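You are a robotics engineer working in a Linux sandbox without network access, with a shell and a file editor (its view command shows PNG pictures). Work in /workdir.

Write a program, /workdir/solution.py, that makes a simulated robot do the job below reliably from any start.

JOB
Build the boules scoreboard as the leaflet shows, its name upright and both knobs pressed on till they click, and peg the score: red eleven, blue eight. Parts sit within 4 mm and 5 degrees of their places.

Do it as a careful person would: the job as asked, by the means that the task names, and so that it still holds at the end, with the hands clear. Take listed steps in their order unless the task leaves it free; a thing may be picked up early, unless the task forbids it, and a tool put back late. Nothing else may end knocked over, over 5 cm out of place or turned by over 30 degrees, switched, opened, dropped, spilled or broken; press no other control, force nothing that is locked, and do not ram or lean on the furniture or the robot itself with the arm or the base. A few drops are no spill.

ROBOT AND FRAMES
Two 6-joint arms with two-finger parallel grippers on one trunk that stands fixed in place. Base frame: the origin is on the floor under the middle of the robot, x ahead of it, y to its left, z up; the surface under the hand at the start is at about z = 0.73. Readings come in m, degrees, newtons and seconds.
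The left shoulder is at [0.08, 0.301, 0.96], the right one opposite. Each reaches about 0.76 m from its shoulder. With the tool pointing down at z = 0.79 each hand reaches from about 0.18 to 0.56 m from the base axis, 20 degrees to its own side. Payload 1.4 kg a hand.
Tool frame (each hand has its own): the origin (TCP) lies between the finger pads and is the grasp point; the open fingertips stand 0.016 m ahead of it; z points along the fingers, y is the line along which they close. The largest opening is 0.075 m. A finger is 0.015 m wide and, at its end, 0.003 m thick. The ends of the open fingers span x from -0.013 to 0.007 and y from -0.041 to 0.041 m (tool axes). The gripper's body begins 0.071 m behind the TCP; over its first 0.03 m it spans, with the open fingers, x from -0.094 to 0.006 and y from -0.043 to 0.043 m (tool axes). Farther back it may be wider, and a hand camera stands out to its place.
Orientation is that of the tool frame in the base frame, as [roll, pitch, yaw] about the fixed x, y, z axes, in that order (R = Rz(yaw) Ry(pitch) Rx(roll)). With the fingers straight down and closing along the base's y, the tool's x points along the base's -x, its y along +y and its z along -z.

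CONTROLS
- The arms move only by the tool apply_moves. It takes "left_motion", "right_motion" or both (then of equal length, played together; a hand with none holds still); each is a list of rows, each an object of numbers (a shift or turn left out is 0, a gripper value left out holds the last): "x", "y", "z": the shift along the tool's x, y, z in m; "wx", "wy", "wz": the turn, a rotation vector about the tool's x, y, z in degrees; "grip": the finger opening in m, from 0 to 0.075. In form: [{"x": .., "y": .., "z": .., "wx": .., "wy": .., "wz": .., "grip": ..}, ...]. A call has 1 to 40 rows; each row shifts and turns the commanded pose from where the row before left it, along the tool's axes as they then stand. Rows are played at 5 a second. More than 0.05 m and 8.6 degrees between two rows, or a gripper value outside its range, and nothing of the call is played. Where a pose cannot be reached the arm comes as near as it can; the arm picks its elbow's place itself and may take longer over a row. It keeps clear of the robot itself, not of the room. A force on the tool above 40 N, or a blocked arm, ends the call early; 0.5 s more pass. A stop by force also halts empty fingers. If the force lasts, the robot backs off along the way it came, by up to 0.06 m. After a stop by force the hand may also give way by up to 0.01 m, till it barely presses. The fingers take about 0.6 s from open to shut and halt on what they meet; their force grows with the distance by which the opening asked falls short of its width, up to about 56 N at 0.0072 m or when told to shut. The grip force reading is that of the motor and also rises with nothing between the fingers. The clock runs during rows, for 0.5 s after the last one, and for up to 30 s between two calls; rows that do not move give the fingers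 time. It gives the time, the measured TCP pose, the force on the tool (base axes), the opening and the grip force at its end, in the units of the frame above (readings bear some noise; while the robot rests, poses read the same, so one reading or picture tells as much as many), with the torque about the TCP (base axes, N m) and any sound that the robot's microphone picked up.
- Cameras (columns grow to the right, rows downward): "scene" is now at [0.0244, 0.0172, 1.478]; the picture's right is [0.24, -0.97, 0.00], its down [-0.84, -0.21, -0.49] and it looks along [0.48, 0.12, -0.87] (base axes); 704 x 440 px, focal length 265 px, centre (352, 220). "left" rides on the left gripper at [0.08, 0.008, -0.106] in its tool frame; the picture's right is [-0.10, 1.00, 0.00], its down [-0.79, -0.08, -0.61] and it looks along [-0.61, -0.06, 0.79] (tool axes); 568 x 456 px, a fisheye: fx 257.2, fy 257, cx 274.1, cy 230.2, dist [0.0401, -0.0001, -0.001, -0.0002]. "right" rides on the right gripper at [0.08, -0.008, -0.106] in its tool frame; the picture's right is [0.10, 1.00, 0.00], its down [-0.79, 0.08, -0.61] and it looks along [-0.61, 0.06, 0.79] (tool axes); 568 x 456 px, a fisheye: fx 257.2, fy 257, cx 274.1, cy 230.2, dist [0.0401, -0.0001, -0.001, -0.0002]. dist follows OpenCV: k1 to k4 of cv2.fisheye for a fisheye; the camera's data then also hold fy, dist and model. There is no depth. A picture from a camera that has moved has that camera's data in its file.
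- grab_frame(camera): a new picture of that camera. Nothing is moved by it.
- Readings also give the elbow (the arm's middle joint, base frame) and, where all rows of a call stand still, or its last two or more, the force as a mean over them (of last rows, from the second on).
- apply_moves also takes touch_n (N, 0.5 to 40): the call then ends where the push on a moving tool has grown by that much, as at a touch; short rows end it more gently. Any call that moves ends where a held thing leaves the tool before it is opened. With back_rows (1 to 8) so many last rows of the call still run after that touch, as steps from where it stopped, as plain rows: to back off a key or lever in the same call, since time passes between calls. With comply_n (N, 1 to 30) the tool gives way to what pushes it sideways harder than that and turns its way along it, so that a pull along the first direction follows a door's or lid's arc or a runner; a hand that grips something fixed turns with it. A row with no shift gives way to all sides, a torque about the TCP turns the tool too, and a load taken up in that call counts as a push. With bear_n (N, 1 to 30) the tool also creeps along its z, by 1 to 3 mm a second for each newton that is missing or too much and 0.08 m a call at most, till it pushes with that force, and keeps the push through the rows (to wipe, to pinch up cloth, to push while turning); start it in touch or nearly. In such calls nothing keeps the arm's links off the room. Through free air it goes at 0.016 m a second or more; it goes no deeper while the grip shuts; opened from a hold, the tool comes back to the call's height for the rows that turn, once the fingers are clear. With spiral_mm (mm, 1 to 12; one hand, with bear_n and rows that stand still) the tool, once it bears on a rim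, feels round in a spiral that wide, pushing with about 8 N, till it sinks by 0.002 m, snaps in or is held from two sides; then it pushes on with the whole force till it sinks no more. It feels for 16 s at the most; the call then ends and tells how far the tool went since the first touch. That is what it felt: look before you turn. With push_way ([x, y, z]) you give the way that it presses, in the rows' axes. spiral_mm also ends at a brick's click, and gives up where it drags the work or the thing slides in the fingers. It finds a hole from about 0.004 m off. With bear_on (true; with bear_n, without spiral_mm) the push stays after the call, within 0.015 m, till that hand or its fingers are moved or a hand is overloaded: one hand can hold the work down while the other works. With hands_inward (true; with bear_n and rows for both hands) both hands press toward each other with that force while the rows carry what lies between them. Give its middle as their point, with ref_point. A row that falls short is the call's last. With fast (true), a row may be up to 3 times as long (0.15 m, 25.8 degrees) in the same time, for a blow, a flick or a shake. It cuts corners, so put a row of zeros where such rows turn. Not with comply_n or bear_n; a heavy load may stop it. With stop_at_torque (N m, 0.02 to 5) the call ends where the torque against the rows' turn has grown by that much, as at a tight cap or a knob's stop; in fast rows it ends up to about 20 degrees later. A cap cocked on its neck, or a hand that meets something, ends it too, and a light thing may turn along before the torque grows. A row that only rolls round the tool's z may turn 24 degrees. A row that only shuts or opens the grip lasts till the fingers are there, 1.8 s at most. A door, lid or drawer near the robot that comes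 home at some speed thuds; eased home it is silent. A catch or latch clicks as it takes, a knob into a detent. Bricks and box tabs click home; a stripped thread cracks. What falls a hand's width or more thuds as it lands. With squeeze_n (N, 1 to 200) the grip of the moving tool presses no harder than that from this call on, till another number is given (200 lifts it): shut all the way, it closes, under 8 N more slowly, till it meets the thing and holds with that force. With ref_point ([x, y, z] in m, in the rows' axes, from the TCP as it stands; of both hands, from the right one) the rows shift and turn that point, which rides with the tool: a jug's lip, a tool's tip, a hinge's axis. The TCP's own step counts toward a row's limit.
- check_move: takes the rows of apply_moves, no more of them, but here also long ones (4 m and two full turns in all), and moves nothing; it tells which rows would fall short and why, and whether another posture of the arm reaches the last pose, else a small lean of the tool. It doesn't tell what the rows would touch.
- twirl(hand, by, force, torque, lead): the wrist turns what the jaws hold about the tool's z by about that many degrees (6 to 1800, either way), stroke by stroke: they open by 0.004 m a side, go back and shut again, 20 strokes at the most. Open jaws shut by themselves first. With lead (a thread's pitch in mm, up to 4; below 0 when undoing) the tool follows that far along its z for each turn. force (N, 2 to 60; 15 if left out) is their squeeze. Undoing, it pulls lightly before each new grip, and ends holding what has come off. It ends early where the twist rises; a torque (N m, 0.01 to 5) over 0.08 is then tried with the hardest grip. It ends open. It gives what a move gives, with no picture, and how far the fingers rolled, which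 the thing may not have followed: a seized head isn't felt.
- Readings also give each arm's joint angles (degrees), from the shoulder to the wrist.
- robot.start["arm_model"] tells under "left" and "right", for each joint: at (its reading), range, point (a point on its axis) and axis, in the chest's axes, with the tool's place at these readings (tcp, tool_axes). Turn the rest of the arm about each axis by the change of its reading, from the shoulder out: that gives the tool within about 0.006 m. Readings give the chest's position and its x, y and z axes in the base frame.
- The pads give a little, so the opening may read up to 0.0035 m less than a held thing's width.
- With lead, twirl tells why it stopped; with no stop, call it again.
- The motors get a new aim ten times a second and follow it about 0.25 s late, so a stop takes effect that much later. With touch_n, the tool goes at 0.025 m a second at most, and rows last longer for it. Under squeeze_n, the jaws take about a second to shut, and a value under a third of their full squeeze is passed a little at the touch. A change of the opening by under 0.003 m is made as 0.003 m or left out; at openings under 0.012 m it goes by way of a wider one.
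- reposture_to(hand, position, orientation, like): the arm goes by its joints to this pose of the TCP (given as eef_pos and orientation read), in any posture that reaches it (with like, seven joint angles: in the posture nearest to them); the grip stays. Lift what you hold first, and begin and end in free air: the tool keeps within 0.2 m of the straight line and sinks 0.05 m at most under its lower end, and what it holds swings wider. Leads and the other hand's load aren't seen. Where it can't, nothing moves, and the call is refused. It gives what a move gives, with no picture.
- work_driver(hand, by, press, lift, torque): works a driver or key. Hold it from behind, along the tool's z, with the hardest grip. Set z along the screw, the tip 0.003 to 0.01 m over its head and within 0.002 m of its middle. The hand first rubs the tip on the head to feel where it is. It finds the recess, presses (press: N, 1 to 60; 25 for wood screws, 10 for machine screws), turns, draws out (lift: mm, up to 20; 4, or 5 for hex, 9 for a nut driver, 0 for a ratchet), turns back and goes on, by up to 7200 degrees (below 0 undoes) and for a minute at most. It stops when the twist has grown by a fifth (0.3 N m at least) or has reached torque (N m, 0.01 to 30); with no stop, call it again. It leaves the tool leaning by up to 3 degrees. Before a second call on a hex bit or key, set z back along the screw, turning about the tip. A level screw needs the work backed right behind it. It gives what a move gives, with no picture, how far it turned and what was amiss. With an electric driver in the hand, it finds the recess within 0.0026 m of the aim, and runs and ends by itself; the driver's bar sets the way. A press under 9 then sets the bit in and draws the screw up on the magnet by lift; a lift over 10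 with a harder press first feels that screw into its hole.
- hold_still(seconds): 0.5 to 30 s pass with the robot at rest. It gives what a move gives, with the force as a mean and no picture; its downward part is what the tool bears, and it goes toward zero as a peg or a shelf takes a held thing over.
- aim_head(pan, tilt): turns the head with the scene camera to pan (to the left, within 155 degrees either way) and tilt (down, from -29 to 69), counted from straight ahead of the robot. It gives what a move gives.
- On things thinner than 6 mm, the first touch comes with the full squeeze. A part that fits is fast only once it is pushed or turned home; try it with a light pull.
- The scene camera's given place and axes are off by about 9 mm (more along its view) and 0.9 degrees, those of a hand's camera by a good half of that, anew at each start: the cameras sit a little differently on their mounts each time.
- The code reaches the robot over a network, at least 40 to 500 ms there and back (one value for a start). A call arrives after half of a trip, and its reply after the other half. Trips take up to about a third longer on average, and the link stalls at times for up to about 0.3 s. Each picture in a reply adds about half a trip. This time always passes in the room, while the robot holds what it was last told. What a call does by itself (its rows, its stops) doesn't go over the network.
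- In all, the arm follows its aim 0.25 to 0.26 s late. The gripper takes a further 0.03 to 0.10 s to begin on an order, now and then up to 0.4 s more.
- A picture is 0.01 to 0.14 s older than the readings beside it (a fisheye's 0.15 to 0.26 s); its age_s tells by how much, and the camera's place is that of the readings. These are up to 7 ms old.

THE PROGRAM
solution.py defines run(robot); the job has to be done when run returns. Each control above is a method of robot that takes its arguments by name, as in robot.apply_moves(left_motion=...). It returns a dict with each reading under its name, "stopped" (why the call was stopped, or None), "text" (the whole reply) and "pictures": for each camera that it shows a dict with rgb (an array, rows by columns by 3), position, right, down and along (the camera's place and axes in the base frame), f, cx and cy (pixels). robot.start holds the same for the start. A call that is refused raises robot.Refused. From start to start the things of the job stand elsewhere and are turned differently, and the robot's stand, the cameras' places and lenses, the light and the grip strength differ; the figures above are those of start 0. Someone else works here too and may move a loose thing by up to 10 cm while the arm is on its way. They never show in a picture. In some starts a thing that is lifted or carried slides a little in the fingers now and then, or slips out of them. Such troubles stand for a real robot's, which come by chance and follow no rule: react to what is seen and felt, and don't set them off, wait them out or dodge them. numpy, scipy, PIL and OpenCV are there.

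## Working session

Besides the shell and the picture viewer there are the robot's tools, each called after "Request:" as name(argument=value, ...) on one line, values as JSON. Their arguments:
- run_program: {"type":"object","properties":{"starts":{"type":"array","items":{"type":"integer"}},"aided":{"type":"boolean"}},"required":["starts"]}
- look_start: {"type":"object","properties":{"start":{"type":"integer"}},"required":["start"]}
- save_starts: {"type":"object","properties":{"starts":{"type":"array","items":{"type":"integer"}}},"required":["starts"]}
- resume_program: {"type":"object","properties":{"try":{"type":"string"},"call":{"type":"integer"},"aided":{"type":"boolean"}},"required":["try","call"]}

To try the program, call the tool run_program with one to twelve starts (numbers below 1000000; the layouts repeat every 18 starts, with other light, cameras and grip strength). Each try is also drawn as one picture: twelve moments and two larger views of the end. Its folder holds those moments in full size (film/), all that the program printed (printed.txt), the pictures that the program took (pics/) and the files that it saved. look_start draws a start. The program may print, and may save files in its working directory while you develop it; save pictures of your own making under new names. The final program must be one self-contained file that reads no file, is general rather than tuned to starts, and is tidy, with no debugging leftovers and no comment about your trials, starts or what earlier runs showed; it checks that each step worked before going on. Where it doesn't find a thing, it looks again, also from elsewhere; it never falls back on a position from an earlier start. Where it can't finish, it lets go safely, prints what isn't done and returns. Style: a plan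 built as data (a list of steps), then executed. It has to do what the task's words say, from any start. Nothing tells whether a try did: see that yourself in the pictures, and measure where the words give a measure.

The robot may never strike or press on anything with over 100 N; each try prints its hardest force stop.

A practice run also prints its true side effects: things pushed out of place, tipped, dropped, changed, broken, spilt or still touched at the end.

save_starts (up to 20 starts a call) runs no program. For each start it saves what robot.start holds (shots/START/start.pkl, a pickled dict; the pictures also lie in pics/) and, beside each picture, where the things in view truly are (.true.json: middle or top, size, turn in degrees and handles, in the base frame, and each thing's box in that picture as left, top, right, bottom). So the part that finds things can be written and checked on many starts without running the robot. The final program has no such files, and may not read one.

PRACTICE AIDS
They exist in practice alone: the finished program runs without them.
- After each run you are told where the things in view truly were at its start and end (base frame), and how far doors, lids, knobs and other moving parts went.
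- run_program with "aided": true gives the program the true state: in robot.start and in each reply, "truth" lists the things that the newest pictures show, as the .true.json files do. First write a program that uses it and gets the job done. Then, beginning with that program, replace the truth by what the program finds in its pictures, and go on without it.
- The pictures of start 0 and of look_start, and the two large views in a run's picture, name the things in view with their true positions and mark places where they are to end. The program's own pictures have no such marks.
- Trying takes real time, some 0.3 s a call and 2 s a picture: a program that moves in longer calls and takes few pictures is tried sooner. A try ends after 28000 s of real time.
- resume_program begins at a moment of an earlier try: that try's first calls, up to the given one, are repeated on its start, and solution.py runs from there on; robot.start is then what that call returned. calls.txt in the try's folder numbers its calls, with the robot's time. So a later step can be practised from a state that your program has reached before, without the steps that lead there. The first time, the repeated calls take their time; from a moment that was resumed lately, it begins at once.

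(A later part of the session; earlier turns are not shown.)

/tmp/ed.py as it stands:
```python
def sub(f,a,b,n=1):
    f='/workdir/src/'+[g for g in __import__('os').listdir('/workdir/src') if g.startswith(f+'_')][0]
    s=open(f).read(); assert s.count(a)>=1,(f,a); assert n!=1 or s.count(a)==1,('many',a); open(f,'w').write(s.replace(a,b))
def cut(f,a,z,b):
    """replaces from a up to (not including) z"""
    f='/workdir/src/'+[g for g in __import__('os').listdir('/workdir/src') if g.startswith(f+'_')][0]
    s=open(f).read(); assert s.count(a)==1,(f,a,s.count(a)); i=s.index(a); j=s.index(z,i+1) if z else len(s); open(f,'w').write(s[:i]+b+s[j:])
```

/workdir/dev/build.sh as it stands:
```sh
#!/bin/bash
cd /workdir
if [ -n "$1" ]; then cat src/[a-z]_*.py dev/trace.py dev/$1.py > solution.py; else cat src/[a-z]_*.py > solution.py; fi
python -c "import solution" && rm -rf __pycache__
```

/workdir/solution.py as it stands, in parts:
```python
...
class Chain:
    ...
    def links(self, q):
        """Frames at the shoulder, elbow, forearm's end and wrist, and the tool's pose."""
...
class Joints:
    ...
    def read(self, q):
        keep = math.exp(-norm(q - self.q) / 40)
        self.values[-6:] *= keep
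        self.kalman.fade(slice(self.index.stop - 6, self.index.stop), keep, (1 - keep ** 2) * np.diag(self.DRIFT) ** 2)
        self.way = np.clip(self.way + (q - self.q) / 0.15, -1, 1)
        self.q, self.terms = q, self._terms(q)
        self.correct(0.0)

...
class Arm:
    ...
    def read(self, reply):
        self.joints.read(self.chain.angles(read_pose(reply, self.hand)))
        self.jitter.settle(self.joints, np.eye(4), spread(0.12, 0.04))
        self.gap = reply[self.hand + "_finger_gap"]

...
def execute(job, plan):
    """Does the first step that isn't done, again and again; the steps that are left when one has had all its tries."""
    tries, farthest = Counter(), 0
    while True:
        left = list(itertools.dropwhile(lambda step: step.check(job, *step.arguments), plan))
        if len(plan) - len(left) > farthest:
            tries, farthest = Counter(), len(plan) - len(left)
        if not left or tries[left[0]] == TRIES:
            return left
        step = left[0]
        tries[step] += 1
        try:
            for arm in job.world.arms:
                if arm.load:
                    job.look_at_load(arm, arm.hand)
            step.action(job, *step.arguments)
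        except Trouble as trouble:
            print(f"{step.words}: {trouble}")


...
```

```bash
cd /workdir; sed -n 330,600p src/h_job.py; grep -n "def spheres" -A14 src/e_arms.py
```

```text
        self.put(arm, leg.stop.poses[leg.choice])

    # ------------------------------------------------------------ putting together

    def insert(self, fitting):
        across, clicks = fitting.arm.camera.pose[:3, 3], self.world.clicks
        for _ in range(3):
            if not engaged(self.things, fitting.body):
                across = self.line_up(fitting, across)
            if (self.enter(fitting) and self.looks_in(fitting)) or not self.withdraw(fitting):
                break
            fitting.body.trusted = False
        else:
            fitting.body.tumbled = True
            raise Trouble("the " + fitting.body.name + " won't go in")
        try:
            if fitting.seat.clicks and fitting.out < 0.006:
                self.press(fitting)
        finally:
            if self.world.clicks > clicks and fitting.seat.clicks:
                self.placed.add(fitting.body.name)
            self.leave(fitting)
        if not self.verify(fitting.body):
            raise Trouble("the " + fitting.body.name + " isn't home")

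    def line_up(self, fitting, across):
        """Holds a part just before its seat, watched by the other hand across a line of sight; where that one looked from."""
        arm, seat, watcher, home = fitting.arm, fitting.seat, self.other(fitting.arm), fitting.home
        if apart(arm.tool.pose, fitting.aim(seat.depth + 0.01))[0] > 0.02:
            self.park(watcher)
            self.travel(arm, arm.angles(fitting.aim(seat.depth + 0.02)))
            across = arm.camera.pose[:3, 3]
        swept = [(shape, move(fitting.way * deeper) @ T) for shape, T in arm.solids() for deeper in (0.02, fitting.out)]
        self.observe(watcher, apply(home, np.array(seat.tips)) - seat.depth * fitting.way, across, swept)
        for first, above, tolerance in ((True, 0.01, 0.003), (False, 0.007, 0.0013)):
            self.look_at_load(arm, *HANDS, moved=first)
            if apart(home, fitting.home)[0] > 0.02:
                raise Trouble("the board has moved")
            self.settle(arm, fitting.aim(seat.depth + above), tolerance, fitting.way, fitting.tip)
        self.glide(arm, fitting.aim(seat.depth - 0.002), 0.05)
        return watcher.camera.pose[:3, 3]

    def enter(self, fitting):
        """Feels a part into its seat; whether it went in far enough to be let go."""
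        arm, seat, stalls, stirs, least = fitting.arm, fitting.seat, 0, 0, fitting.out
        while stalls < 4 and stirs < 15:
            out = fitting.out
            inside = seat.depth - out
            if misfit(self.things, fitting.body)[1] > 0.009:
                return False
            if out < fitting.short + (0.003 if stalls > 1 or fitting.short else 0.002 if stalls else 0.0015):
                if not fitting.short and not seat.clicks:
                    self.bed(fitting)
                return True
            if inside > 0.003 and not stalls:
                self.glide(arm, fitting.aim(max(out - min(2 * inside, seat.stride), fitting.short - 0.003)), 0.1)
            else:
                radius, stirs = 0.001 if inside > 0.003 else 0.002 + 0.001 * stalls, stirs + 1
                force = min(seat.touch, seat.swing / arm.swing(fitting.way, fitting.tip)) * (1 + stalls / 2)
                self.stir(arm, fitting.aim(out), fitting.tip, fitting.way, force, radius, seat.sway)
            stalls, least = 0 if fitting.out < least - 0.001 else stalls + 1, min(least, fitting.out)
            if stirs % 4 == 3:
                self.look_at_load(arm, *HANDS, moved=False)
                stirs, least = stirs + 1, fitting.out
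        return engaged(self.things, fitting.body) and fitting.out < max(*seat.slides, min(seat.depth / 2, 0.015))

    def looks_in(self, fitting):
        """Whether pictures bear out what was felt; a peg that they show to be short of home is pushed on."""
        if fitting.body.kind is KINDS["peg"]:
            self.look_at_load(fitting.arm, *HANDS)
            out, aside = misfit(self.things, fitting.body)
            return out < 0.011 and aside < 0.005 and (out < 0.002 or self.enter(fitting))
        if fitting.body.name == "slate":
            # A slate that runs beside a groove forces the posts apart.
            self.look_at_load(fitting.arm, *HANDS, moved=False)
            return angle(*(self.things[name].pose[:3, 2] for name in fitting.seat.bases)) < 2.8
        return True

    def bed(self, fitting):
        """Bears on a part till it goes no deeper."""
        for _ in range(4):
            out = fitting.out
            self.stir(fitting.arm, fitting.aim(out), fitting.tip, fitting.way, 1.7 * fitting.seat.touch, 0.0005, fitting.seat.sway)
            if not -0.007 < fitting.out < out - 0.001:
                break

    def withdraw(self, fitting):
        """Works a part back out of its seat; whether it came free. A sunk post stays, since the foot would come along."""
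        arm, seat, stalls = fitting.arm, fitting.seat, 0
        if sunk(self.things, fitting.body):
            self.look_at_load(arm, *HANDS, moved=False)
            if sunk(self.things, fitting.body):
                return False
        while stalls < 4 and fitting.out < seat.depth + 0.005:
            out = fitting.out
            back = move(-0.012 * fitting.way) @ (fitting.aim(out) if engaged(self.things, fitting.body) else arm.tool.pose)
            self.glide(arm, back, 0.1)
            if fitting.out < out + 0.004:
                self.stir(arm, fitting.aim(fitting.out), fitting.tip, fitting.way, -seat.touch, 0.001, seat.sway)
            stalls += fitting.out < out + 0.004
        return stalls < 4

    def press(self, fitting):
        """Presses ever harder till it clicks, as long as something holds against it."""
        arm, q, clicks = fitting.arm, fitting.arm.angles(fitting.aim(0.0)), self.world.clicks
        rest = arm.orders([q], rubs=False)[0]
        for force in np.arange(6, min(arm.strength(q) + 3, 36), 2.5):
            if self.world.clicks == clicks and fitting.out > -0.005 - 0.0004 * force:
                self.play(arm, np.linspace(arm.order, rest + arm.strain(q, force * fitting.way, fitting.tip), 4)[1:])

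    def leave(self, fitting):
        """Lets go of a part in its seat."""
        body, base = fitting.body, self.things[fitting.seat.bases[0]]
        if not fitting.short:
            self.relax(fitting.arm, 0.5 * fitting.seat.touch * fitting.way)
        out = fitting.out if fitting.out > fitting.short + 0.004 else 0.0
        # A knob that has clicked is home, and chalk drops home by itself.
        depth = 0.4 if body.name in self.placed or body.name == "chalk" and not out else 3.0
        body.settle(base, inv(base.pose) @ move(-out * fitting.way) @ fitting.home, spread((0.5, 0.5, depth), 0.8))
        self.release(fitting.arm)

    def evidence(self, body):
        """How clearly the newest pictures showed a part all the way in its seat; the posts hide the slate's sides."""
        out, aside = misfit(self.things, body)
        return self.world.merit(body) if out < 0.003 and aside < (0.008 if body.name == "slate" else 0.004) else -CLEARLY

    def verify(self, body):
        """Looks whether a part is home, from other sides if need be; a knob is home once it has clicked."""
        base, seen, evidence = self.things[SEATS[body.name].bases[0]], False, 0.0
        for arm in (None, *self.world.arms):
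            if arm:
                self.observe(arm, np.array([body.centre]), self.other(arm).camera.pose[:3, 3], thing=body)
            views = self.look(*HANDS)
            if SEATS[body.name].clicks:
                return body.name in self.placed
            if self.world.merit(body) > 0 or self.spot_seated(body, views):
                seen, evidence = True, max(evidence + self.evidence(body), 0.0)
                if evidence > CLEARLY:
                    body.settle(base, inv(base.pose) @ seat_pose(self.things, body.name), spread(0.4, 0.6))
                    self.placed.add(body.name)
                    return True
        self.placed.discard(body.name)
        if not seen:
            self.lose(body)
        return False

    # ------------------------------------------------------------ whole steps

    def next_leg(self, body, aside):
        """The goal of a part's way and its next leg; a part that is only put aside goes where it will be handy."""
        name, site = body.name, self.table.site
        goal = seat_stop(name, site @ SEATS[name].pose if aside or name == "foot" else seat_pose(self.things, name))
        if body.parent is None:
            self.world.lay(body, self.world.at_rest(body), LAID)
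        transfer = Transfer(self.world.arms, body, self.world.known())
        if name == "name bar" and body.pose[2, 2] < 0.7:
            return goal, transfer.anywhere(self.table.tipping_spots(transfer))
        if not aside:
            return goal, transfer.plan(goal, lambda: [] if body.seated or engaged(self.things, body) else self.table.spots(body))
        goal.things, spots = self.table.standing(name, site), self.table.spots(body)
        for spot in spots:
            spot.things = transfer.things + self.table.board(body)
        try:
            return goal, transfer.plan(goal, lambda: spots, direct=False)
        except NoGrip:
            return goal, transfer.anywhere(self.table.spots(body))

    def bring(self, name, aside=False):
        """Takes a part to its place, or only out of the way; one that is still in the hand is taken anew if it can be."""
        body, self.inspected, self.ghosts = self.things[name], False, []
        self.table.seed += 1
        for arm in self.world.arms:
            arm.wariness *= bool(body.failures)
            if arm.load and not arm.load.name == name == "slate":
                self.set_down(arm)
        if body.seated and not body.failures and self.verify(body):
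            return
        for _ in range(10):
            if not body.known:
                raise Trouble("lost the " + name)
            goal, leg = self.next_leg(body, aside)
            try:
                if leg.arm.load is not body:
                    self.take(body, leg)
                elif leg.stop is goal and name != "foot":
                    return self.insert(Fitting(self.things, leg.arm, goal.twins[leg.choice], goal.slides[leg.choice]))
                else:
                    self.put(leg.arm, leg.stop.poses[leg.choice])
                    if aside or leg.stop is goal:
                        return
            except Trouble:
                body.failures.append((leg.arm, leg.grip.pose))
                raise
        raise Trouble("too many regrasps")

    def place(self, name, aside=False):
        """Brings a part to its place; where no grip does, a thing that lies close by is moved, and it is looked at anew."""
        try:
            self.bring(name, aside)
        except NoGrip:
            body = self.things[name]
            for arm in self.world.arms:
                if arm.load:
                    self.set_down(arm)
            near = [other for other in self.table.loose() if other is not body and self.world.crowded(body, body.pose, 0.05, [other])]
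            if near:
                self.bring(near[self.random.integers(len(near))].name, aside=True)
            if body.parent is None:
                self.lose(body, tumbled=False)
            raise

    def clear_site(self):
        for body in self.random.permutation(self.obstacles()):
            self.table.shut_in.discard(body)
            self.place(body.name, aside=True)

    def inspect(self):
        """Looks at the whole board from its front."""
        points = apply(self.things["foot"].pose, [(-0.08, -0.03, 0.02), (0.08, 0.0, 0.2)])
        for arm in self.world.arms:
            self.park(arm)
        for arm in self.world.arms:
            self.observe(arm, points, apply(self.things["foot"].pose, X))
        self.look(*HANDS, "scene")
        unsure = [self.things[name] for name in SEATS if name != "foot" and self.evidence(self.things[name]) < CLEARLY]
        self.inspected = all([self.verify(body) for body in unsure])

    def stand_down(self):
        """Lets go of whatever is held, and draws the hands back."""
        for arm, _ in itertools.product(self.world.arms, range(3)):
            try:
                if arm.load:
                    self.check_load(arm)
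                    self.set_down(arm)
                self.park(arm)
            except Trouble as trouble:
                print("while letting go:", trouble)
74:    def spheres(self, q, hand, as_read=False):
75-        """Centres and radii along the arm, from the shoulder to the given spheres of the hand."""
76-        shoulder, elbow, end, wrist, tool = self.chain.links(q + (self.joints.q - self.q) * as_read)
77-        parts = [(shoulder, [(0, 0, z, 0.052) for z in np.linspace(0, self.chain.upper, 6)]),
78-                 (elbow, [(x, 0, 0, 0.05) for x in np.linspace(0.05, self.chain.fore, 5)]),
79-                 (end, [(self.chain.neck, 0, z, 0.038) for z in (0.025, 0.065)]), (tool, hand)]
80-        centres = np.concatenate([apply(T, np.array(rows)[:, :3]) for T, rows in parts], -2)
81-        return centres + self.joints.values[:3] * (not as_read), np.concatenate([np.array(rows)[:, 3] for _, rows in parts])
82-
83-    def solids(self):
84-        """What of the arm can hide things from a camera."""
85-        shoulder, elbow, end, _, _ = move(self.joints.values[:3]) @ np.array(self.chain.links(self.q))
86-        return ([(LIMB, shoulder @ turn(Y, -90)), (LIMB, elbow), (WRIST, end), (PALM, self.tool.pose)]
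87-                + [(shape, self.tool.pose @ shift(y=side * self.gap / 2)) for side, shape in FINGERS.items()])
88-
```

```bash
cd /workdir; python - <<'E'
exec(open('/tmp/ed.py').read())
sub('e',"shoulder, elbow, end, wrist, tool = self.chain.links(q + (self.joints.q","shoulder, elbow, end, _, tool = self.chain.links(q + (self.joints.q")
sub('i','"""Does the first step that isn\'t done, again and again; the steps that are left when one has had all its tries."""','"""Keeps doing the first step that isn\'t done, till all are or one has had all its tries; gives the steps that are left."""')
E
dev/build.sh; diff -r src /tmp/src_030; cp solution.py /tmp/final_031.py; md5sum solution.py; grep -n "truth\|pickle\|trace" solution.py
```

```text
diff -r src/e_arms.py /tmp/src_030/e_arms.py
76c76
<         shoulder, elbow, end, _, tool = self.chain.links(q + (self.joints.q - self.q) * as_read)
---
>         shoulder, elbow, end, wrist, tool = self.chain.links(q + (self.joints.q - self.q) * as_read)
diff -r src/i_plan.py /tmp/src_030/i_plan.py
39c39
<     """Keeps doing the first step that isn't done, till all are or one has had all its tries; gives the steps that are left."""
---
>     """Does the first step that isn't done, again and again; the steps that are left when one has had all its tries."""
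b950e1b947a791eedaf87eacca7de302  solution.py
107:    trace = (A[..., :3, :3] * B[..., :3, :3]).sum((-1, -2))
108:    return norm(A[..., :3, 3] - B[..., :3, 3], axis=-1), np.degrees(np.arccos(np.clip((trace - 1) / 2, -1, 1)))
```

Request:
run_program(starts=[220,221,223,225,227,229,234,236,240,244,249,251], aided=false)

```text
start 220: the program ran to its end; ended at 2564 s after 1362 calls; force stops 0; side effects: none; picture: runs/031_start220/film.png
truly, at the start (base frame, m): scoreboard foot middle [0.422, 0.125, 0.745], turned -103.0 degrees; red score post middle [0.483, 0.415, 0.739], turned -116.0 degrees; score peg middle [0.354, -0.039, 0.737], turned -106.0 degrees; blue score post middle [0.438, 0.293, 0.739], turned -86.0 degrees; score peg middle [0.242, -0.122, 0.737], turned -69.0 degrees; slate middle [0.495, -0.077, 0.816], turned -87.0 degrees; chalk stick middle [0.5, -0.164, 0.766], turned -87.0 degrees; jack ball middle [0.503, -0.217, 0.767], turned -87.0 degrees; name bar middle [0.242, 0.002, 0.742], turned 49.0 degrees; ball knob middle [0.365, -0.235, 0.747], turned 69.0 degrees; ball knob middle [0.206, -0.192, 0.747], turned 73.0 degrees; slate holder middle [0.498, -0.132, 0.743], turned -87.0 degrees; scoreboard leaflet middle [0.671, 0.075, 0.863], turned -87.0 degrees
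truly, at the end (base frame, m): scoreboard foot middle [0.383, 0.131, 0.745], turned -150.0 degrees; red score post middle [0.447, 0.143, 0.846], turned -150.0 degrees; score peg middle [0.436, 0.149, 0.876], turned -147.0 degrees; blue score post middle [0.34, 0.081, 0.846], turned -150.0 degrees; score peg middle [0.341, 0.094, 0.855], turned -149.0 degrees; slate middle [0.395, 0.113, 0.836], turned -150.0 degrees; chalk stick middle [0.349, 0.141, 0.767], turned -120.0 degrees; jack ball middle [0.391, 0.166, 0.771], turned -30.0 degrees; name bar middle [0.394, 0.111, 0.933], turned 30.0 degrees; ball knob middle [0.45, 0.144, 0.962], turned 113.0 degrees; ball knob middle [0.337, 0.08, 0.962], turned 54.0 degrees
slide the slate between the posts: the slate won't go in
stand the chalk in its hole: the chalk isn't where it was
peg blue 8: the second peg isn't home
The board is built and the score is pegged.

start 221: the program ran to its end; ended at 1421 s after 886 calls; force stops 0; side effects: none; picture: runs/031_start221/film.png
truly, at the start (base frame, m): scoreboard foot middle [0.416, 0.458, 0.745], turned -42.0 degrees; red score post middle [0.125, 0.656, 0.739], turned -71.0 degrees; score peg middle [0.41, 0.17, 0.737], turned -16.0 degrees; blue score post middle [0.201, 0.553, 0.739], turned -54.0 degrees; score peg middle [0.418, 0.098, 0.737], turned -10.0 degrees; slate middle [0.559, 0.304, 0.816], turned -45.0 degrees; chalk stick middle [0.62, 0.242, 0.766], turned -45.0 degrees; jack ball middle [0.658, 0.204, 0.767], turned -45.0 degrees; name bar middle [0.348, 0.295, 0.742], turned -66.0 degrees; ball knob middle [0.456, 0.226, 0.747], turned 141.0 degrees; ball knob middle [0.656, 0.482, 0.747], turned -155.0 degrees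; scoreboard leaflet middle [0.458, 0.701, 0.863], turned -46.0 degrees; slate holder middle [0.598, 0.265, 0.743], turned -45.0 degrees
truly, at the end (base frame, m): scoreboard foot middle [0.327, 0.433, 0.745], turned 2.0 degrees; red score post middle [0.264, 0.453, 0.846], turned 2.0 degrees; score peg middle [0.382, 0.446, 0.856], turned 1.0 degrees; blue score post middle [0.388, 0.457, 0.846], turned 2.0 degrees; score peg middle [0.272, 0.442, 0.877], turned 1.0 degrees; slate middle [0.326, 0.455, 0.836], turned 2.0 degrees; chalk stick middle [0.353, 0.408, 0.767], turned 17.0 degrees; jack ball middle [0.303, 0.406, 0.771], turned -164.0 degrees; name bar middle [0.326, 0.455, 0.933], turned 2.0 degrees; ball knob middle [0.261, 0.453, 0.962], turned -173.0 degrees; ball knob middle [0.391, 0.457, 0.962], turned -151.0 degrees
The board is built and the score is pegged.

start 223: the program ran to its end; ended at 1659 s after 982 calls; force stops 0; side effects: none; picture: runs/031_start223/film.png
truly, at the start (base frame, m): scoreboard foot middle [0.534, 0.159, 0.745], turned -64.0 degrees; red score post middle [0.455, 0.409, 0.739], turned -88.0 degrees; score peg middle [0.448, -0.032, 0.737], turned -99.0 degrees; blue score post middle [0.535, 0.328, 0.739], turned -86.0 degrees; score peg middle [0.439, -0.075, 0.737], turned -70.0 degrees; slate middle [0.672, -0.098, 0.816], turned -114.0 degrees; chalk stick middle [0.637, -0.177, 0.766], turned -114.0 degrees; jack ball middle [0.615, -0.227, 0.767], turned -114.0 degrees; name bar middle [0.368, 0.112, 0.742], turned -78.0 degrees; ball knob middle [0.432, -0.209, 0.747], turned -107.0 degrees; ball knob middle [0.481, -0.201, 0.747], turned -7.0 degrees
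truly, at the end (base frame, m): scoreboard foot middle [0.493, 0.004, 0.745], turned -110.0 degrees; red score post middle [0.534, 0.055, 0.846], turned -110.0 degrees; score peg middle [0.522, 0.052, 0.876], turned -109.0 degrees; blue score post middle [0.492, -0.061, 0.846], turned -110.0 degrees; score peg middle [0.485, -0.052, 0.856], turned -98.0 degrees; slate middle [0.514, -0.002, 0.836], turned -109.0 degrees; chalk stick middle [0.459, -0.011, 0.767], turned -139.0 degrees; jack ball middle [0.477, 0.037, 0.771], turned -125.0 degrees; name bar middle [0.513, -0.003, 0.933], turned -110.0 degrees; ball knob middle [0.535, 0.058, 0.962], turned -67.0 degrees; ball knob middle [0.491, -0.064, 0.962], turned 34.0 degrees
stand the chalk in its hole: the chalk isn't where it was
peg blue 8: the second peg isn't home
The board is built and the score is pegged.

start 225: the program ran to its end; ended at 1719 s after 931 calls; force stops 0; side effects: none; picture: runs/031_start225/film.png
truly, at the start (base frame, m): scoreboard foot middle [0.382, 0.001, 0.745], turned -91.0 degrees; red score post middle [0.387, 0.334, 0.739], turned -95.0 degrees; score peg middle [0.261, -0.171, 0.737], turned -89.0 degrees; blue score post middle [0.334, 0.249, 0.739], turned -86.0 degrees; score peg middle [0.255, -0.212, 0.737], turned -88.0 degrees; slate middle [0.547, -0.216, 0.816], turned -119.0 degrees; chalk stick middle [0.505, -0.292, 0.766], turned -119.0 degrees; jack ball middle [0.479, -0.339, 0.767], turned -119.0 degrees; name bar middle [0.43, 0.18, 0.742], turned 174.0 degrees; ball knob middle [0.239, -0.119, 0.747], turned -152.0 degrees; ball knob middle [0.32, -0.188, 0.747], turned 132.0 degrees; slate holder middle [0.52, -0.264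, 0.743], turned -119.0 degrees; scoreboard leaflet middle [0.667, 0.203, 0.863], turned -88.0 degrees
truly, at the end (base frame, m): scoreboard foot middle [0.413, -0.018, 0.745], turned -139.0 degrees; red score post middle [0.474, 0.005, 0.846], turned -139.0 degrees; score peg middle [0.379, -0.063, 0.855], turned -137.0 degrees; blue score post middle [0.38, -0.075, 0.846], turned -140.0 degrees; score peg middle [0.462, 0.009, 0.876], turned -143.0 degrees; slate middle [0.427, -0.036, 0.836], turned -139.0 degrees; chalk stick middle [0.377, -0.015, 0.767], turned -155.0 degrees; jack ball middle [0.415, 0.018, 0.771], turned 33.0 degrees; name bar middle [0.427, -0.035, 0.933], turned -139.0 degrees; ball knob middle [0.477, 0.007, 0.962], turned 132.0 degrees; ball knob middle [0.378, -0.077, 0.962], turned 128.0 degrees
peg blue 8: the second peg isn't home
The board is built and the score is pegged.

start 227: the program ran to its end; ended at 2391 s after 1425 calls; force stops 0; side effects: none; picture: runs/031_start227/film.png
truly, at the start (base frame, m): scoreboard foot middle [0.537, 0.209, 0.745], turned -111.0 degrees; red score post middle [0.44, 0.488, 0.739], turned -99.0 degrees; score peg middle [0.357, 0.066, 0.737], turned -121.0 degrees; blue score post middle [0.444, 0.389, 0.739], turned -84.0 degrees; score peg middle [0.387, -0.111, 0.737], turned -61.0 degrees; slate middle [0.557, -0.043, 0.816], turned -101.0 degrees; chalk stick middle [0.539, -0.128, 0.766], turned -101.0 degrees; jack ball middle [0.528, -0.181, 0.767], turned -101.0 degrees; name bar middle [0.408, 0.067, 0.742], turned 91.0 degrees; ball knob middle [0.691, 0.012, 0.747], turned -165.0 degrees; ball knob middle [0.386, 0.216, 0.747], turned 154.0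 degrees
truly, at the end (base frame, m): scoreboard foot middle [0.404, -0.022, 0.745], turned -89.0 degrees; red score post middle [0.425, 0.04, 0.846], turned -89.0 degrees; score peg middle [0.415, 0.033, 0.876], turned -96.0 degrees; blue score post middle [0.427, -0.084, 0.846], turned -89.0 degrees; score peg middle [0.416, -0.077, 0.856], turned -86.0 degrees; slate middle [0.426, -0.023, 0.836], turned -89.0 degrees; chalk stick middle [0.378, -0.047, 0.767], turned -104.0 degrees; jack ball middle [0.378, 0.003, 0.771], turned 30.0 degrees; name bar middle [0.426, -0.021, 0.933], turned 91.0 degrees; ball knob middle [0.427, -0.087, 0.962], turned -47.0 degrees; ball knob middle [0.425, 0.043, 0.962], turned 137.0 degrees
make room for the board: no grip moves the second knob
press the right knob on till it clicks: the second knob isn't home
press the right knob on till it clicks: the second knob isn't where it was
press the right knob on till it clicks: missed the second knob
press the right knob on till it clicks: something stops the fingers before the second knob
press the right knob on till it clicks: stopped in row 12 (right hand): the held thing left the tool; the commanded pose is now the measured one
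press the right knob on till it clicks: the second knob slipped out
press the right knob on till it clicks: the second knob isn't home
peg red 11: the first peg isn't home
The board is built and the score is pegged.

start 229: the program ran to its end; ended at 1599 s after 905 calls; force stops 0; side effects: none; picture: runs/031_start229/film.png
truly, at the start (base frame, m): scoreboard foot middle [0.563, 0.117, 0.745], turned -98.0 degrees; red score post middle [0.464, 0.451, 0.739], turned -71.0 degrees; score peg middle [0.426, -0.028, 0.737], turned -122.0 degrees; blue score post middle [0.539, 0.301, 0.739], turned -86.0 degrees; score peg middle [0.373, -0.056, 0.737], turned -108.0 degrees; slate middle [0.509, -0.095, 0.816], turned -74.0 degrees; chalk stick middle [0.532, -0.178, 0.766], turned -74.0 degrees; jack ball middle [0.547, -0.23, 0.767], turned -74.0 degrees; name bar middle [0.444, 0.116, 0.742], turned -97.0 degrees; ball knob middle [0.388, -0.218, 0.747], turned 127.0 degrees; ball knob middle [0.379, 0.048, 0.747], turned 87.0 degrees; slate holder middle [0.524, -0.148, 0.743], turned -74.0 degrees
truly, at the end (base frame, m): scoreboard foot middle [0.492, 0.122, 0.745], turned -61.0 degrees; red score post middle [0.48, 0.187, 0.846], turned -61.0 degrees; score peg middle [0.475, 0.175, 0.876], turned -68.0 degrees; blue score post middle [0.541, 0.079, 0.846], turned -61.0 degrees; score peg middle [0.529, 0.08, 0.855], turned -64.0 degrees; slate middle [0.51, 0.134, 0.836], turned -61.0 degrees; chalk stick middle [0.481, 0.087, 0.767], turned -46.0 degrees; jack ball middle [0.457, 0.131, 0.771], turned -32.0 degrees; name bar middle [0.511, 0.134, 0.933], turned -61.0 degrees; ball knob middle [0.479, 0.189, 0.962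], turned 142.0 degrees; ball knob middle [0.543, 0.076, 0.962], turned 83.0 degrees
The board is built and the score is pegged.

start 234: the program ran to its end; ended at 1733 s after 939 calls; force stops 0; side effects: none; picture: runs/031_start234/film.png
truly, at the start (base frame, m): scoreboard foot middle [0.452, 0.267, 0.745], turned 91.0 degrees; red score post middle [0.372, 0.524, 0.739], turned -99.0 degrees; score peg middle [0.278, 0.112, 0.737], turned -126.0 degrees; blue score post middle [0.426, 0.436, 0.739], turned -96.0 degrees; score peg middle [0.31, -0.054, 0.737], turned -114.0 degrees; slate middle [0.571, 0.006, 0.816], turned -54.0 degrees; chalk stick middle [0.622, -0.064, 0.766], turned -54.0 degrees; jack ball middle [0.654, -0.108, 0.767], turned -54.0 degrees; name bar middle [0.305, 0.24, 0.742], turned -72.0 degrees; ball knob middle [0.431, 0.071, 0.747], turned 139.0 degrees; ball knob middle [0.357, 0.089, 0.747], turned 139.0 degrees; scoreboard leaflet middle [0.672, 0.378, 0.863], turned -86.0 degrees
truly, at the end (base frame, m): scoreboard foot middle [0.43, 0.248, 0.745], turned -70.0 degrees; red score post middle [0.429, 0.314, 0.846], turned -70.0 degrees; score peg middle [0.422, 0.303, 0.877], turned -73.0 degrees; blue score post middle [0.472, 0.198, 0.846], turned -70.0 degrees; score peg middle [0.46, 0.201, 0.856], turned -66.0 degrees; slate middle [0.451, 0.257, 0.836], turned -69.0 degrees; chalk stick middle [0.414, 0.215, 0.767], turned -24.0 degrees; jack ball middle [0.397, 0.262, 0.771], turned -25.0 degrees; name bar middle [0.451, 0.256, 0.933], turned 111.0 degrees; ball knob middle [0.473, 0.195, 0.962], turned 157.0 degrees; ball knob middle [0.428, 0.317, 0.962], turned 173.0 degrees
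The board is built and the score is pegged.

start 236: the program ran to its end; ended at 1974 s after 998 calls; force stops 0; side effects: none; picture: runs/031_start236/film.png
truly, at the start (base frame, m): scoreboard foot middle [0.412, 0.149, 0.745], turned -94.0 degrees; red score post middle [0.504, 0.474, 0.739], turned -101.0 degrees; score peg middle [0.328, -0.08, 0.737], turned -84.0 degrees; blue score post middle [0.36, 0.351, 0.739], turned -110.0 degrees; score peg middle [0.393, -0.162, 0.737], turned -110.0 degrees; slate middle [0.489, -0.061, 0.816], turned -88.0 degrees; chalk stick middle [0.492, -0.148, 0.766], turned -88.0 degrees; jack ball middle [0.493, -0.202, 0.767], turned -88.0 degrees; name bar middle [0.282, 0.174, 0.742], turned 108.0 degrees; ball knob middle [0.532, 0.06, 0.747], turned -18.0 degrees; ball knob middle [0.421, -0.028, 0.747], turned -78.0 degrees
truly, at the end (base frame, m): scoreboard foot middle [0.464, 0.204, 0.745], turned -148.0 degrees; red score post middle [0.529, 0.219, 0.846], turned -148.0 degrees; score peg middle [0.423, 0.166, 0.855], turned -144.0 degrees; blue score post middle [0.424, 0.153, 0.846], turned -148.0 degrees; score peg middle [0.517, 0.224, 0.876], turned -150.0 degrees; slate middle [0.477, 0.186, 0.836], turned 33.0 degrees; chalk stick middle [0.428, 0.213, 0.767], turned -57.0 degrees; jack ball middle [0.471, 0.24, 0.771], turned -87.0 degrees; name bar middle [0.476, 0.186, 0.933], turned -147.0 degrees; ball knob middle [0.531, 0.22, 0.962], turned -18.0 degrees; ball knob middle [0.421, 0.151, 0.962], turned -60.0 degrees
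stand the blue post on the right: stopped in row 8 (left hand): the held thing left the tool; the commanded pose is now the measured one
stand the blue post on the right: the blue post slipped out
peg red 11: the first peg isn't home
stand the blue post on the right: no grip takes the blue post to its place
stand the blue post on the right: no grip takes the blue post to its place
stand the blue post on the right: no grip takes the blue post to its place
stand the blue post on the right: no grip takes the blue post to its place
stand the blue post on the right: no grip takes the blue post to its place
stand the blue post on the right: no grip takes the blue post to its place
stand the blue post on the right: no grip takes the blue post to its place
stand the blue post on the right: no grip takes the blue post to its place
Not done: stand the blue post on the right; look the board over

start 240: the program ran to its end; ended at 1655 s after 921 calls; force stops 0; side effects: none; picture: runs/031_start240/film.png
truly, at the start (base frame, m): scoreboard foot middle [0.419, 0.119, 0.745], turned 139.0 degrees; red score post middle [0.336, 0.374, 0.739], turned -98.0 degrees; score peg middle [0.25, -0.105, 0.737], turned -76.0 degrees; blue score post middle [0.379, 0.285, 0.739], turned -90.0 degrees; score peg middle [0.211, -0.156, 0.737], turned -127.0 degrees; slate middle [0.516, -0.145, 0.816], turned -107.0 degrees; chalk stick middle [0.49, -0.228, 0.766], turned -107.0 degrees; jack ball middle [0.474, -0.279, 0.767], turned -107.0 degrees; name bar middle [0.347, -0.158, 0.742], turned -65.0 degrees; ball knob middle [0.509, -0.352, 0.747], turned -132.0 degrees; ball knob middle [0.198, 0.162, 0.747], turned 0.0 degrees; scoreboard leaflet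 middle [0.672, 0.183, 0.863], turned -91.0 degrees; slate holder middle [0.5, -0.197, 0.743], turned -107.0 degrees
truly, at the end (base frame, m): scoreboard foot middle [0.393, -0.008, 0.745], turned -140.0 degrees; red score post middle [0.454, 0.014, 0.846], turned -140.0 degrees; score peg middle [0.442, 0.018, 0.877], turned -151.0 degrees; blue score post middle [0.359, -0.065, 0.846], turned -140.0 degrees; score peg middle [0.357, -0.052, 0.856], turned -138.0 degrees; slate middle [0.406, -0.026, 0.836], turned -141.0 degrees; chalk stick middle [0.356, -0.004, 0.767], turned -155.0 degrees; jack ball middle [0.395, 0.028, 0.771], turned 44.0 degrees; name bar middle [0.406, -0.025, 0.933], turned -140.0 degrees; ball knob middle [0.457, 0.016, 0.962], turned -119.0 degrees; ball knob middle [0.356, -0.067, 0.962], turned 3.0 degrees
slide the slate between the posts: the slate isn't where it was
The board is built and the score is pegged.

start 244: the program ran to its end; ended at 1899 s after 984 calls; force stops 0; side effects: none; picture: runs/031_start244/film.png
truly, at the start (base frame, m): scoreboard foot middle [0.481, 0.152, 0.745], turned 64.0 degrees; red score post middle [0.424, 0.455, 0.739], turned -61.0 degrees; score peg middle [0.3, -0.103, 0.737], turned -94.0 degrees; blue score post middle [0.434, 0.333, 0.739], turned -89.0 degrees; score peg middle [0.368, -0.106, 0.737], turned -98.0 degrees; slate middle [0.564, -0.1, 0.816], turned -74.0 degrees; chalk stick middle [0.588, -0.183, 0.766], turned -74.0 degrees; jack ball middle [0.603, -0.235, 0.767], turned -74.0 degrees; name bar middle [0.317, 0.185, 0.742], turned -93.0 degrees; ball knob middle [0.436, -0.157, 0.747], turned 161.0 degrees; ball knob middle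 [0.376, -0.273, 0.747], turned -60.0 degrees; slate holder middle [0.579, -0.153, 0.743], turned -74.0 degrees; scoreboard leaflet middle [0.711, 0.217, 0.863], turned -86.0 degrees
truly, at the end (base frame, m): scoreboard foot middle [0.42, 0.059, 0.745], turned -91.0 degrees; red score post middle [0.442, 0.121, 0.846], turned -91.0 degrees; score peg middle [0.43, 0.113, 0.876], turned -85.0 degrees; blue score post middle [0.441, -0.004, 0.846], turned -90.0 degrees; score peg middle [0.431, 0.003, 0.855], turned -82.0 degrees; slate middle [0.442, 0.057, 0.836], turned -90.0 degrees; chalk stick middle [0.394, 0.034, 0.767], turned -61.0 degrees; jack ball middle [0.394, 0.084, 0.771], turned -61.0 degrees; name bar middle [0.442, 0.059, 0.933], turned -90.0 degrees; ball knob middle [0.441, -0.007, 0.962], turned -175.0 degrees; ball knob middle [0.443, 0.124, 0.962], turned 23.0 degrees
The board is built and the score is pegged.

start 249: the program ran to its end; ended at 1620 s after 926 calls; force stops 0; side effects: none; picture: runs/031_start249/film.png
truly, at the start (base frame, m): scoreboard foot middle [0.453, 0.135, 0.745], turned -95.0 degrees; red score post middle [0.439, 0.42, 0.739], turned -64.0 degrees; score peg middle [0.354, -0.128, 0.737], turned -80.0 degrees; blue score post middle [0.391, 0.292, 0.739], turned -90.0 degrees; score peg middle [0.255, -0.092, 0.737], turned -61.0 degrees; slate middle [0.493, -0.148, 0.816], turned -99.0 degrees; chalk stick middle [0.479, -0.234, 0.766], turned -99.0 degrees; jack ball middle [0.471, -0.287, 0.767], turned -99.0 degrees; name bar middle [0.29, 0.079, 0.742], turned 134.0 degrees; ball knob middle [0.474, -0.01, 0.747], turned 4.0 degrees; ball knob middle [0.405, -0.086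, 0.747], turned 15.0 degrees; slate holder middle [0.485, -0.202, 0.743], turned -99.0 degrees; scoreboard leaflet middle [0.698, 0.25, 0.863], turned -79.0 degrees
truly, at the end (base frame, m): scoreboard foot middle [0.377, 0.101, 0.745], turned -126.0 degrees; red score post middle [0.431, 0.138, 0.846], turned -126.0 degrees; score peg middle [0.354, 0.05, 0.855], turned -124.0 degrees; blue score post middle [0.358, 0.038, 0.846], turned -126.0 degrees; score peg middle [0.418, 0.139, 0.876], turned -123.0 degrees; slate middle [0.395, 0.089, 0.836], turned -126.0 degrees; chalk stick middle [0.34, 0.096, 0.767], turned -126.0 degrees; jack ball middle [0.37, 0.137, 0.771], turned -83.0 degrees; name bar middle [0.395, 0.088, 0.933], turned 54.0 degrees; ball knob middle [0.356, 0.036, 0.962], turned 30.0 degrees; ball knob middle [0.433, 0.141, 0.962], turned 28.0 degrees
The board is built and the score is pegged.

start 251: the program ran to its end; ended at 1932 s after 1022 calls; force stops 0; side effects: none; picture: runs/031_start251/film.png
truly, at the start (base frame, m): scoreboard foot middle [0.494, 0.115, 0.745], turned 101.0 degrees; red score post middle [0.402, 0.391, 0.739], turned -71.0 degrees; score peg middle [0.323, -0.134, 0.737], turned -117.0 degrees; blue score post middle [0.414, 0.286, 0.739], turned -94.0 degrees; score peg middle [0.251, -0.202, 0.737], turned -118.0 degrees; slate middle [0.482, -0.173, 0.816], turned -99.0 degrees; chalk stick middle [0.468, -0.259, 0.766], turned -99.0 degrees; jack ball middle [0.459, -0.313, 0.767], turned -99.0 degrees; name bar middle [0.376, 0.008, 0.742], turned -83.0 degrees; ball knob middle [0.581, -0.154, 0.747], turned -10.0 degrees; ball knob middle [0.253, -0.035, 0.747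], turned -105.0 degrees; scoreboard leaflet middle [0.691, 0.193, 0.863], turned -92.0 degrees; slate holder middle [0.473, -0.228, 0.743], turned -99.0 degrees
truly, at the end (base frame, m): scoreboard foot middle [0.421, -0.008, 0.745], turned -131.0 degrees; red score post middle [0.478, 0.024, 0.846], turned -131.0 degrees; score peg middle [0.465, 0.025, 0.877], turned -130.0 degrees; blue score post middle [0.397, -0.07, 0.846], turned -131.0 degrees; score peg middle [0.393, -0.058, 0.855], turned -122.0 degrees; slate middle [0.437, -0.023, 0.836], turned -130.0 degrees; chalk stick middle [0.385, -0.011, 0.767], turned -131.0 degrees; jack ball middle [0.417, 0.027, 0.771], turned 49.0 degrees; name bar middle [0.438, -0.024, 0.933], turned -131.0 degrees; ball knob middle [0.395, -0.072, 0.962], turned 11.0 degrees; ball knob middle [0.48, 0.026, 0.962], turned -68.0 degrees
peg red 11: the first peg isn't home
peg blue 8: the second peg isn't home
The board is built and the score is pegged.
```

```bash
cd /workdir; ls runs/031_start236 runs/031_start236/film; cat runs/031_start236/printed.txt; ls runs/031_start236/pics | wc -l; ls runs/031_start236/pics | tail -30; tail -80 runs/031_start236/calls.txt | cut -c1-160
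```

```text
runs/031_start236:
calls.txt
film
film.png
pics
printed.txt
solution.py

runs/031_start236/film:
00_0s.png
01_52s.png
02_114s.png
03_190s.png
04_308s.png
05_471s.png
06_657s.png
07_923s.png
08_1157s.png
09_1427s.png
10_1673s.png
11_1974s.png
stand the blue post on the right: stopped in row 8 (left hand): the held thing left the tool; the commanded pose is now the measured one
stand the blue post on the right: the blue post slipped out
peg red 11: the first peg isn't home
stand the blue post on the right: no grip takes the blue post to its place
stand the blue post on the right: no grip takes the blue post to its place
stand the blue post on the right: no grip takes the blue post to its place
stand the blue post on the right: no grip takes the blue post to its place
stand the blue post on the right: no grip takes the blue post to its place
stand the blue post on the right: no grip takes the blue post to its place
stand the blue post on the right: no grip takes the blue post to its place
stand the blue post on the right: no grip takes the blue post to its place
Not done: stand the blue post on the right; look the board over
312
892_right.json
892_right.png
899_left.json
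899_left.png
900_right.json
900_right.png
908_left.json
908_left.png
912_left.json
912_left.png
925_left.json
925_left.png
929_left.json
929_left.png
946_left.json
946_left.png
951_left.json
951_left.png
955_left.json
955_left.png
967_left.json
967_left.png
977_left.json
977_left.png
978_right.json
978_right.png
982_left.json
982_left.png
983_right.json
983_right.png
919 1792.8 s grab_frame
920 1794.9 s check_move
921 1798.8 s apply_moves
922 1800.1 s hold_still
923 1800.5 s grab_frame
924 1801.0 s grab_frame
925 1802.8 s check_move
926 1806.5 s apply_moves
927 1806.8 s check_move
928 1810.3 s apply_moves
929 1810.6 s check_move
930 1813.1 s apply_moves
931 1813.5 s check_move
932 1819.1 s apply_moves
933 1819.5 s check_move
934 1825.1 s apply_moves
935 1825.5 s check_move
936 1827.3 s apply_moves
937 1827.7 s check_move
938 1829.3 s apply_moves
939 1829.7 s check_move
940 1835.3 s apply_moves
941 1836.7 s hold_still
942 1837.0 s grab_frame
943 1837.5 s grab_frame
944 1840.1 s check_move
945 1842.3 s apply_moves
946 1842.7 s check_move
947 1848.4 s apply_moves
948 1848.8 s check_move
949 1854.4 s apply_moves
950 1854.8 s check_move
951 1856.0 s apply_moves
952 1857.2 s apply_moves
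953 1857.6 s check_move
954 1860.2 s apply_moves
955 1861.6 s hold_still
956 1861.9 s grab_frame
957 1862.4 s grab_frame
958 1867.8 s check_move
959 1876.6 s apply_moves
960 1877.0 s check_move
961 1878.6 s apply_moves
962 1879.0 s check_move
963 1887.9 s apply_moves
964 1888.2 s check_move
965 1890.3 s apply_moves
966 1891.0 s check_move
967 1897.5 s apply_moves
968 1898.5 s check_move
969 1907.4 s apply_moves
970 1907.8 s check_move
971 1913.2 s apply_moves
972 1914.5 s hold_still
973 1914.9 s grab_frame
974 1915.4 s grab_frame
975 1915.9 s grab_frame
976 1922.2 s hold_still
977 1922.5 s grab_frame
978 1923.0 s grab_frame
979 1926.9 s check_move
980 1931.0 s apply_moves
981 1932.3 s hold_still
982 1932.6 s grab_frame
983 1933.2 s grab_frame
984 1937.6 s check_move
985 1944.6 s apply_moves
986 1946.0 s hold_still
987 1946.3 s grab_frame
988 1946.8 s grab_frame
989 1950.7 s check_move
990 1958.3 s apply_moves
991 1958.7 s check_move
992 1959.7 s apply_moves
993 1960.1 s check_move
994 1961.1 s apply_moves
995 1961.5 s check_move
996 1970.4 s apply_moves
997 1970.7 s check_move
998 1974.0 s apply_moves
```

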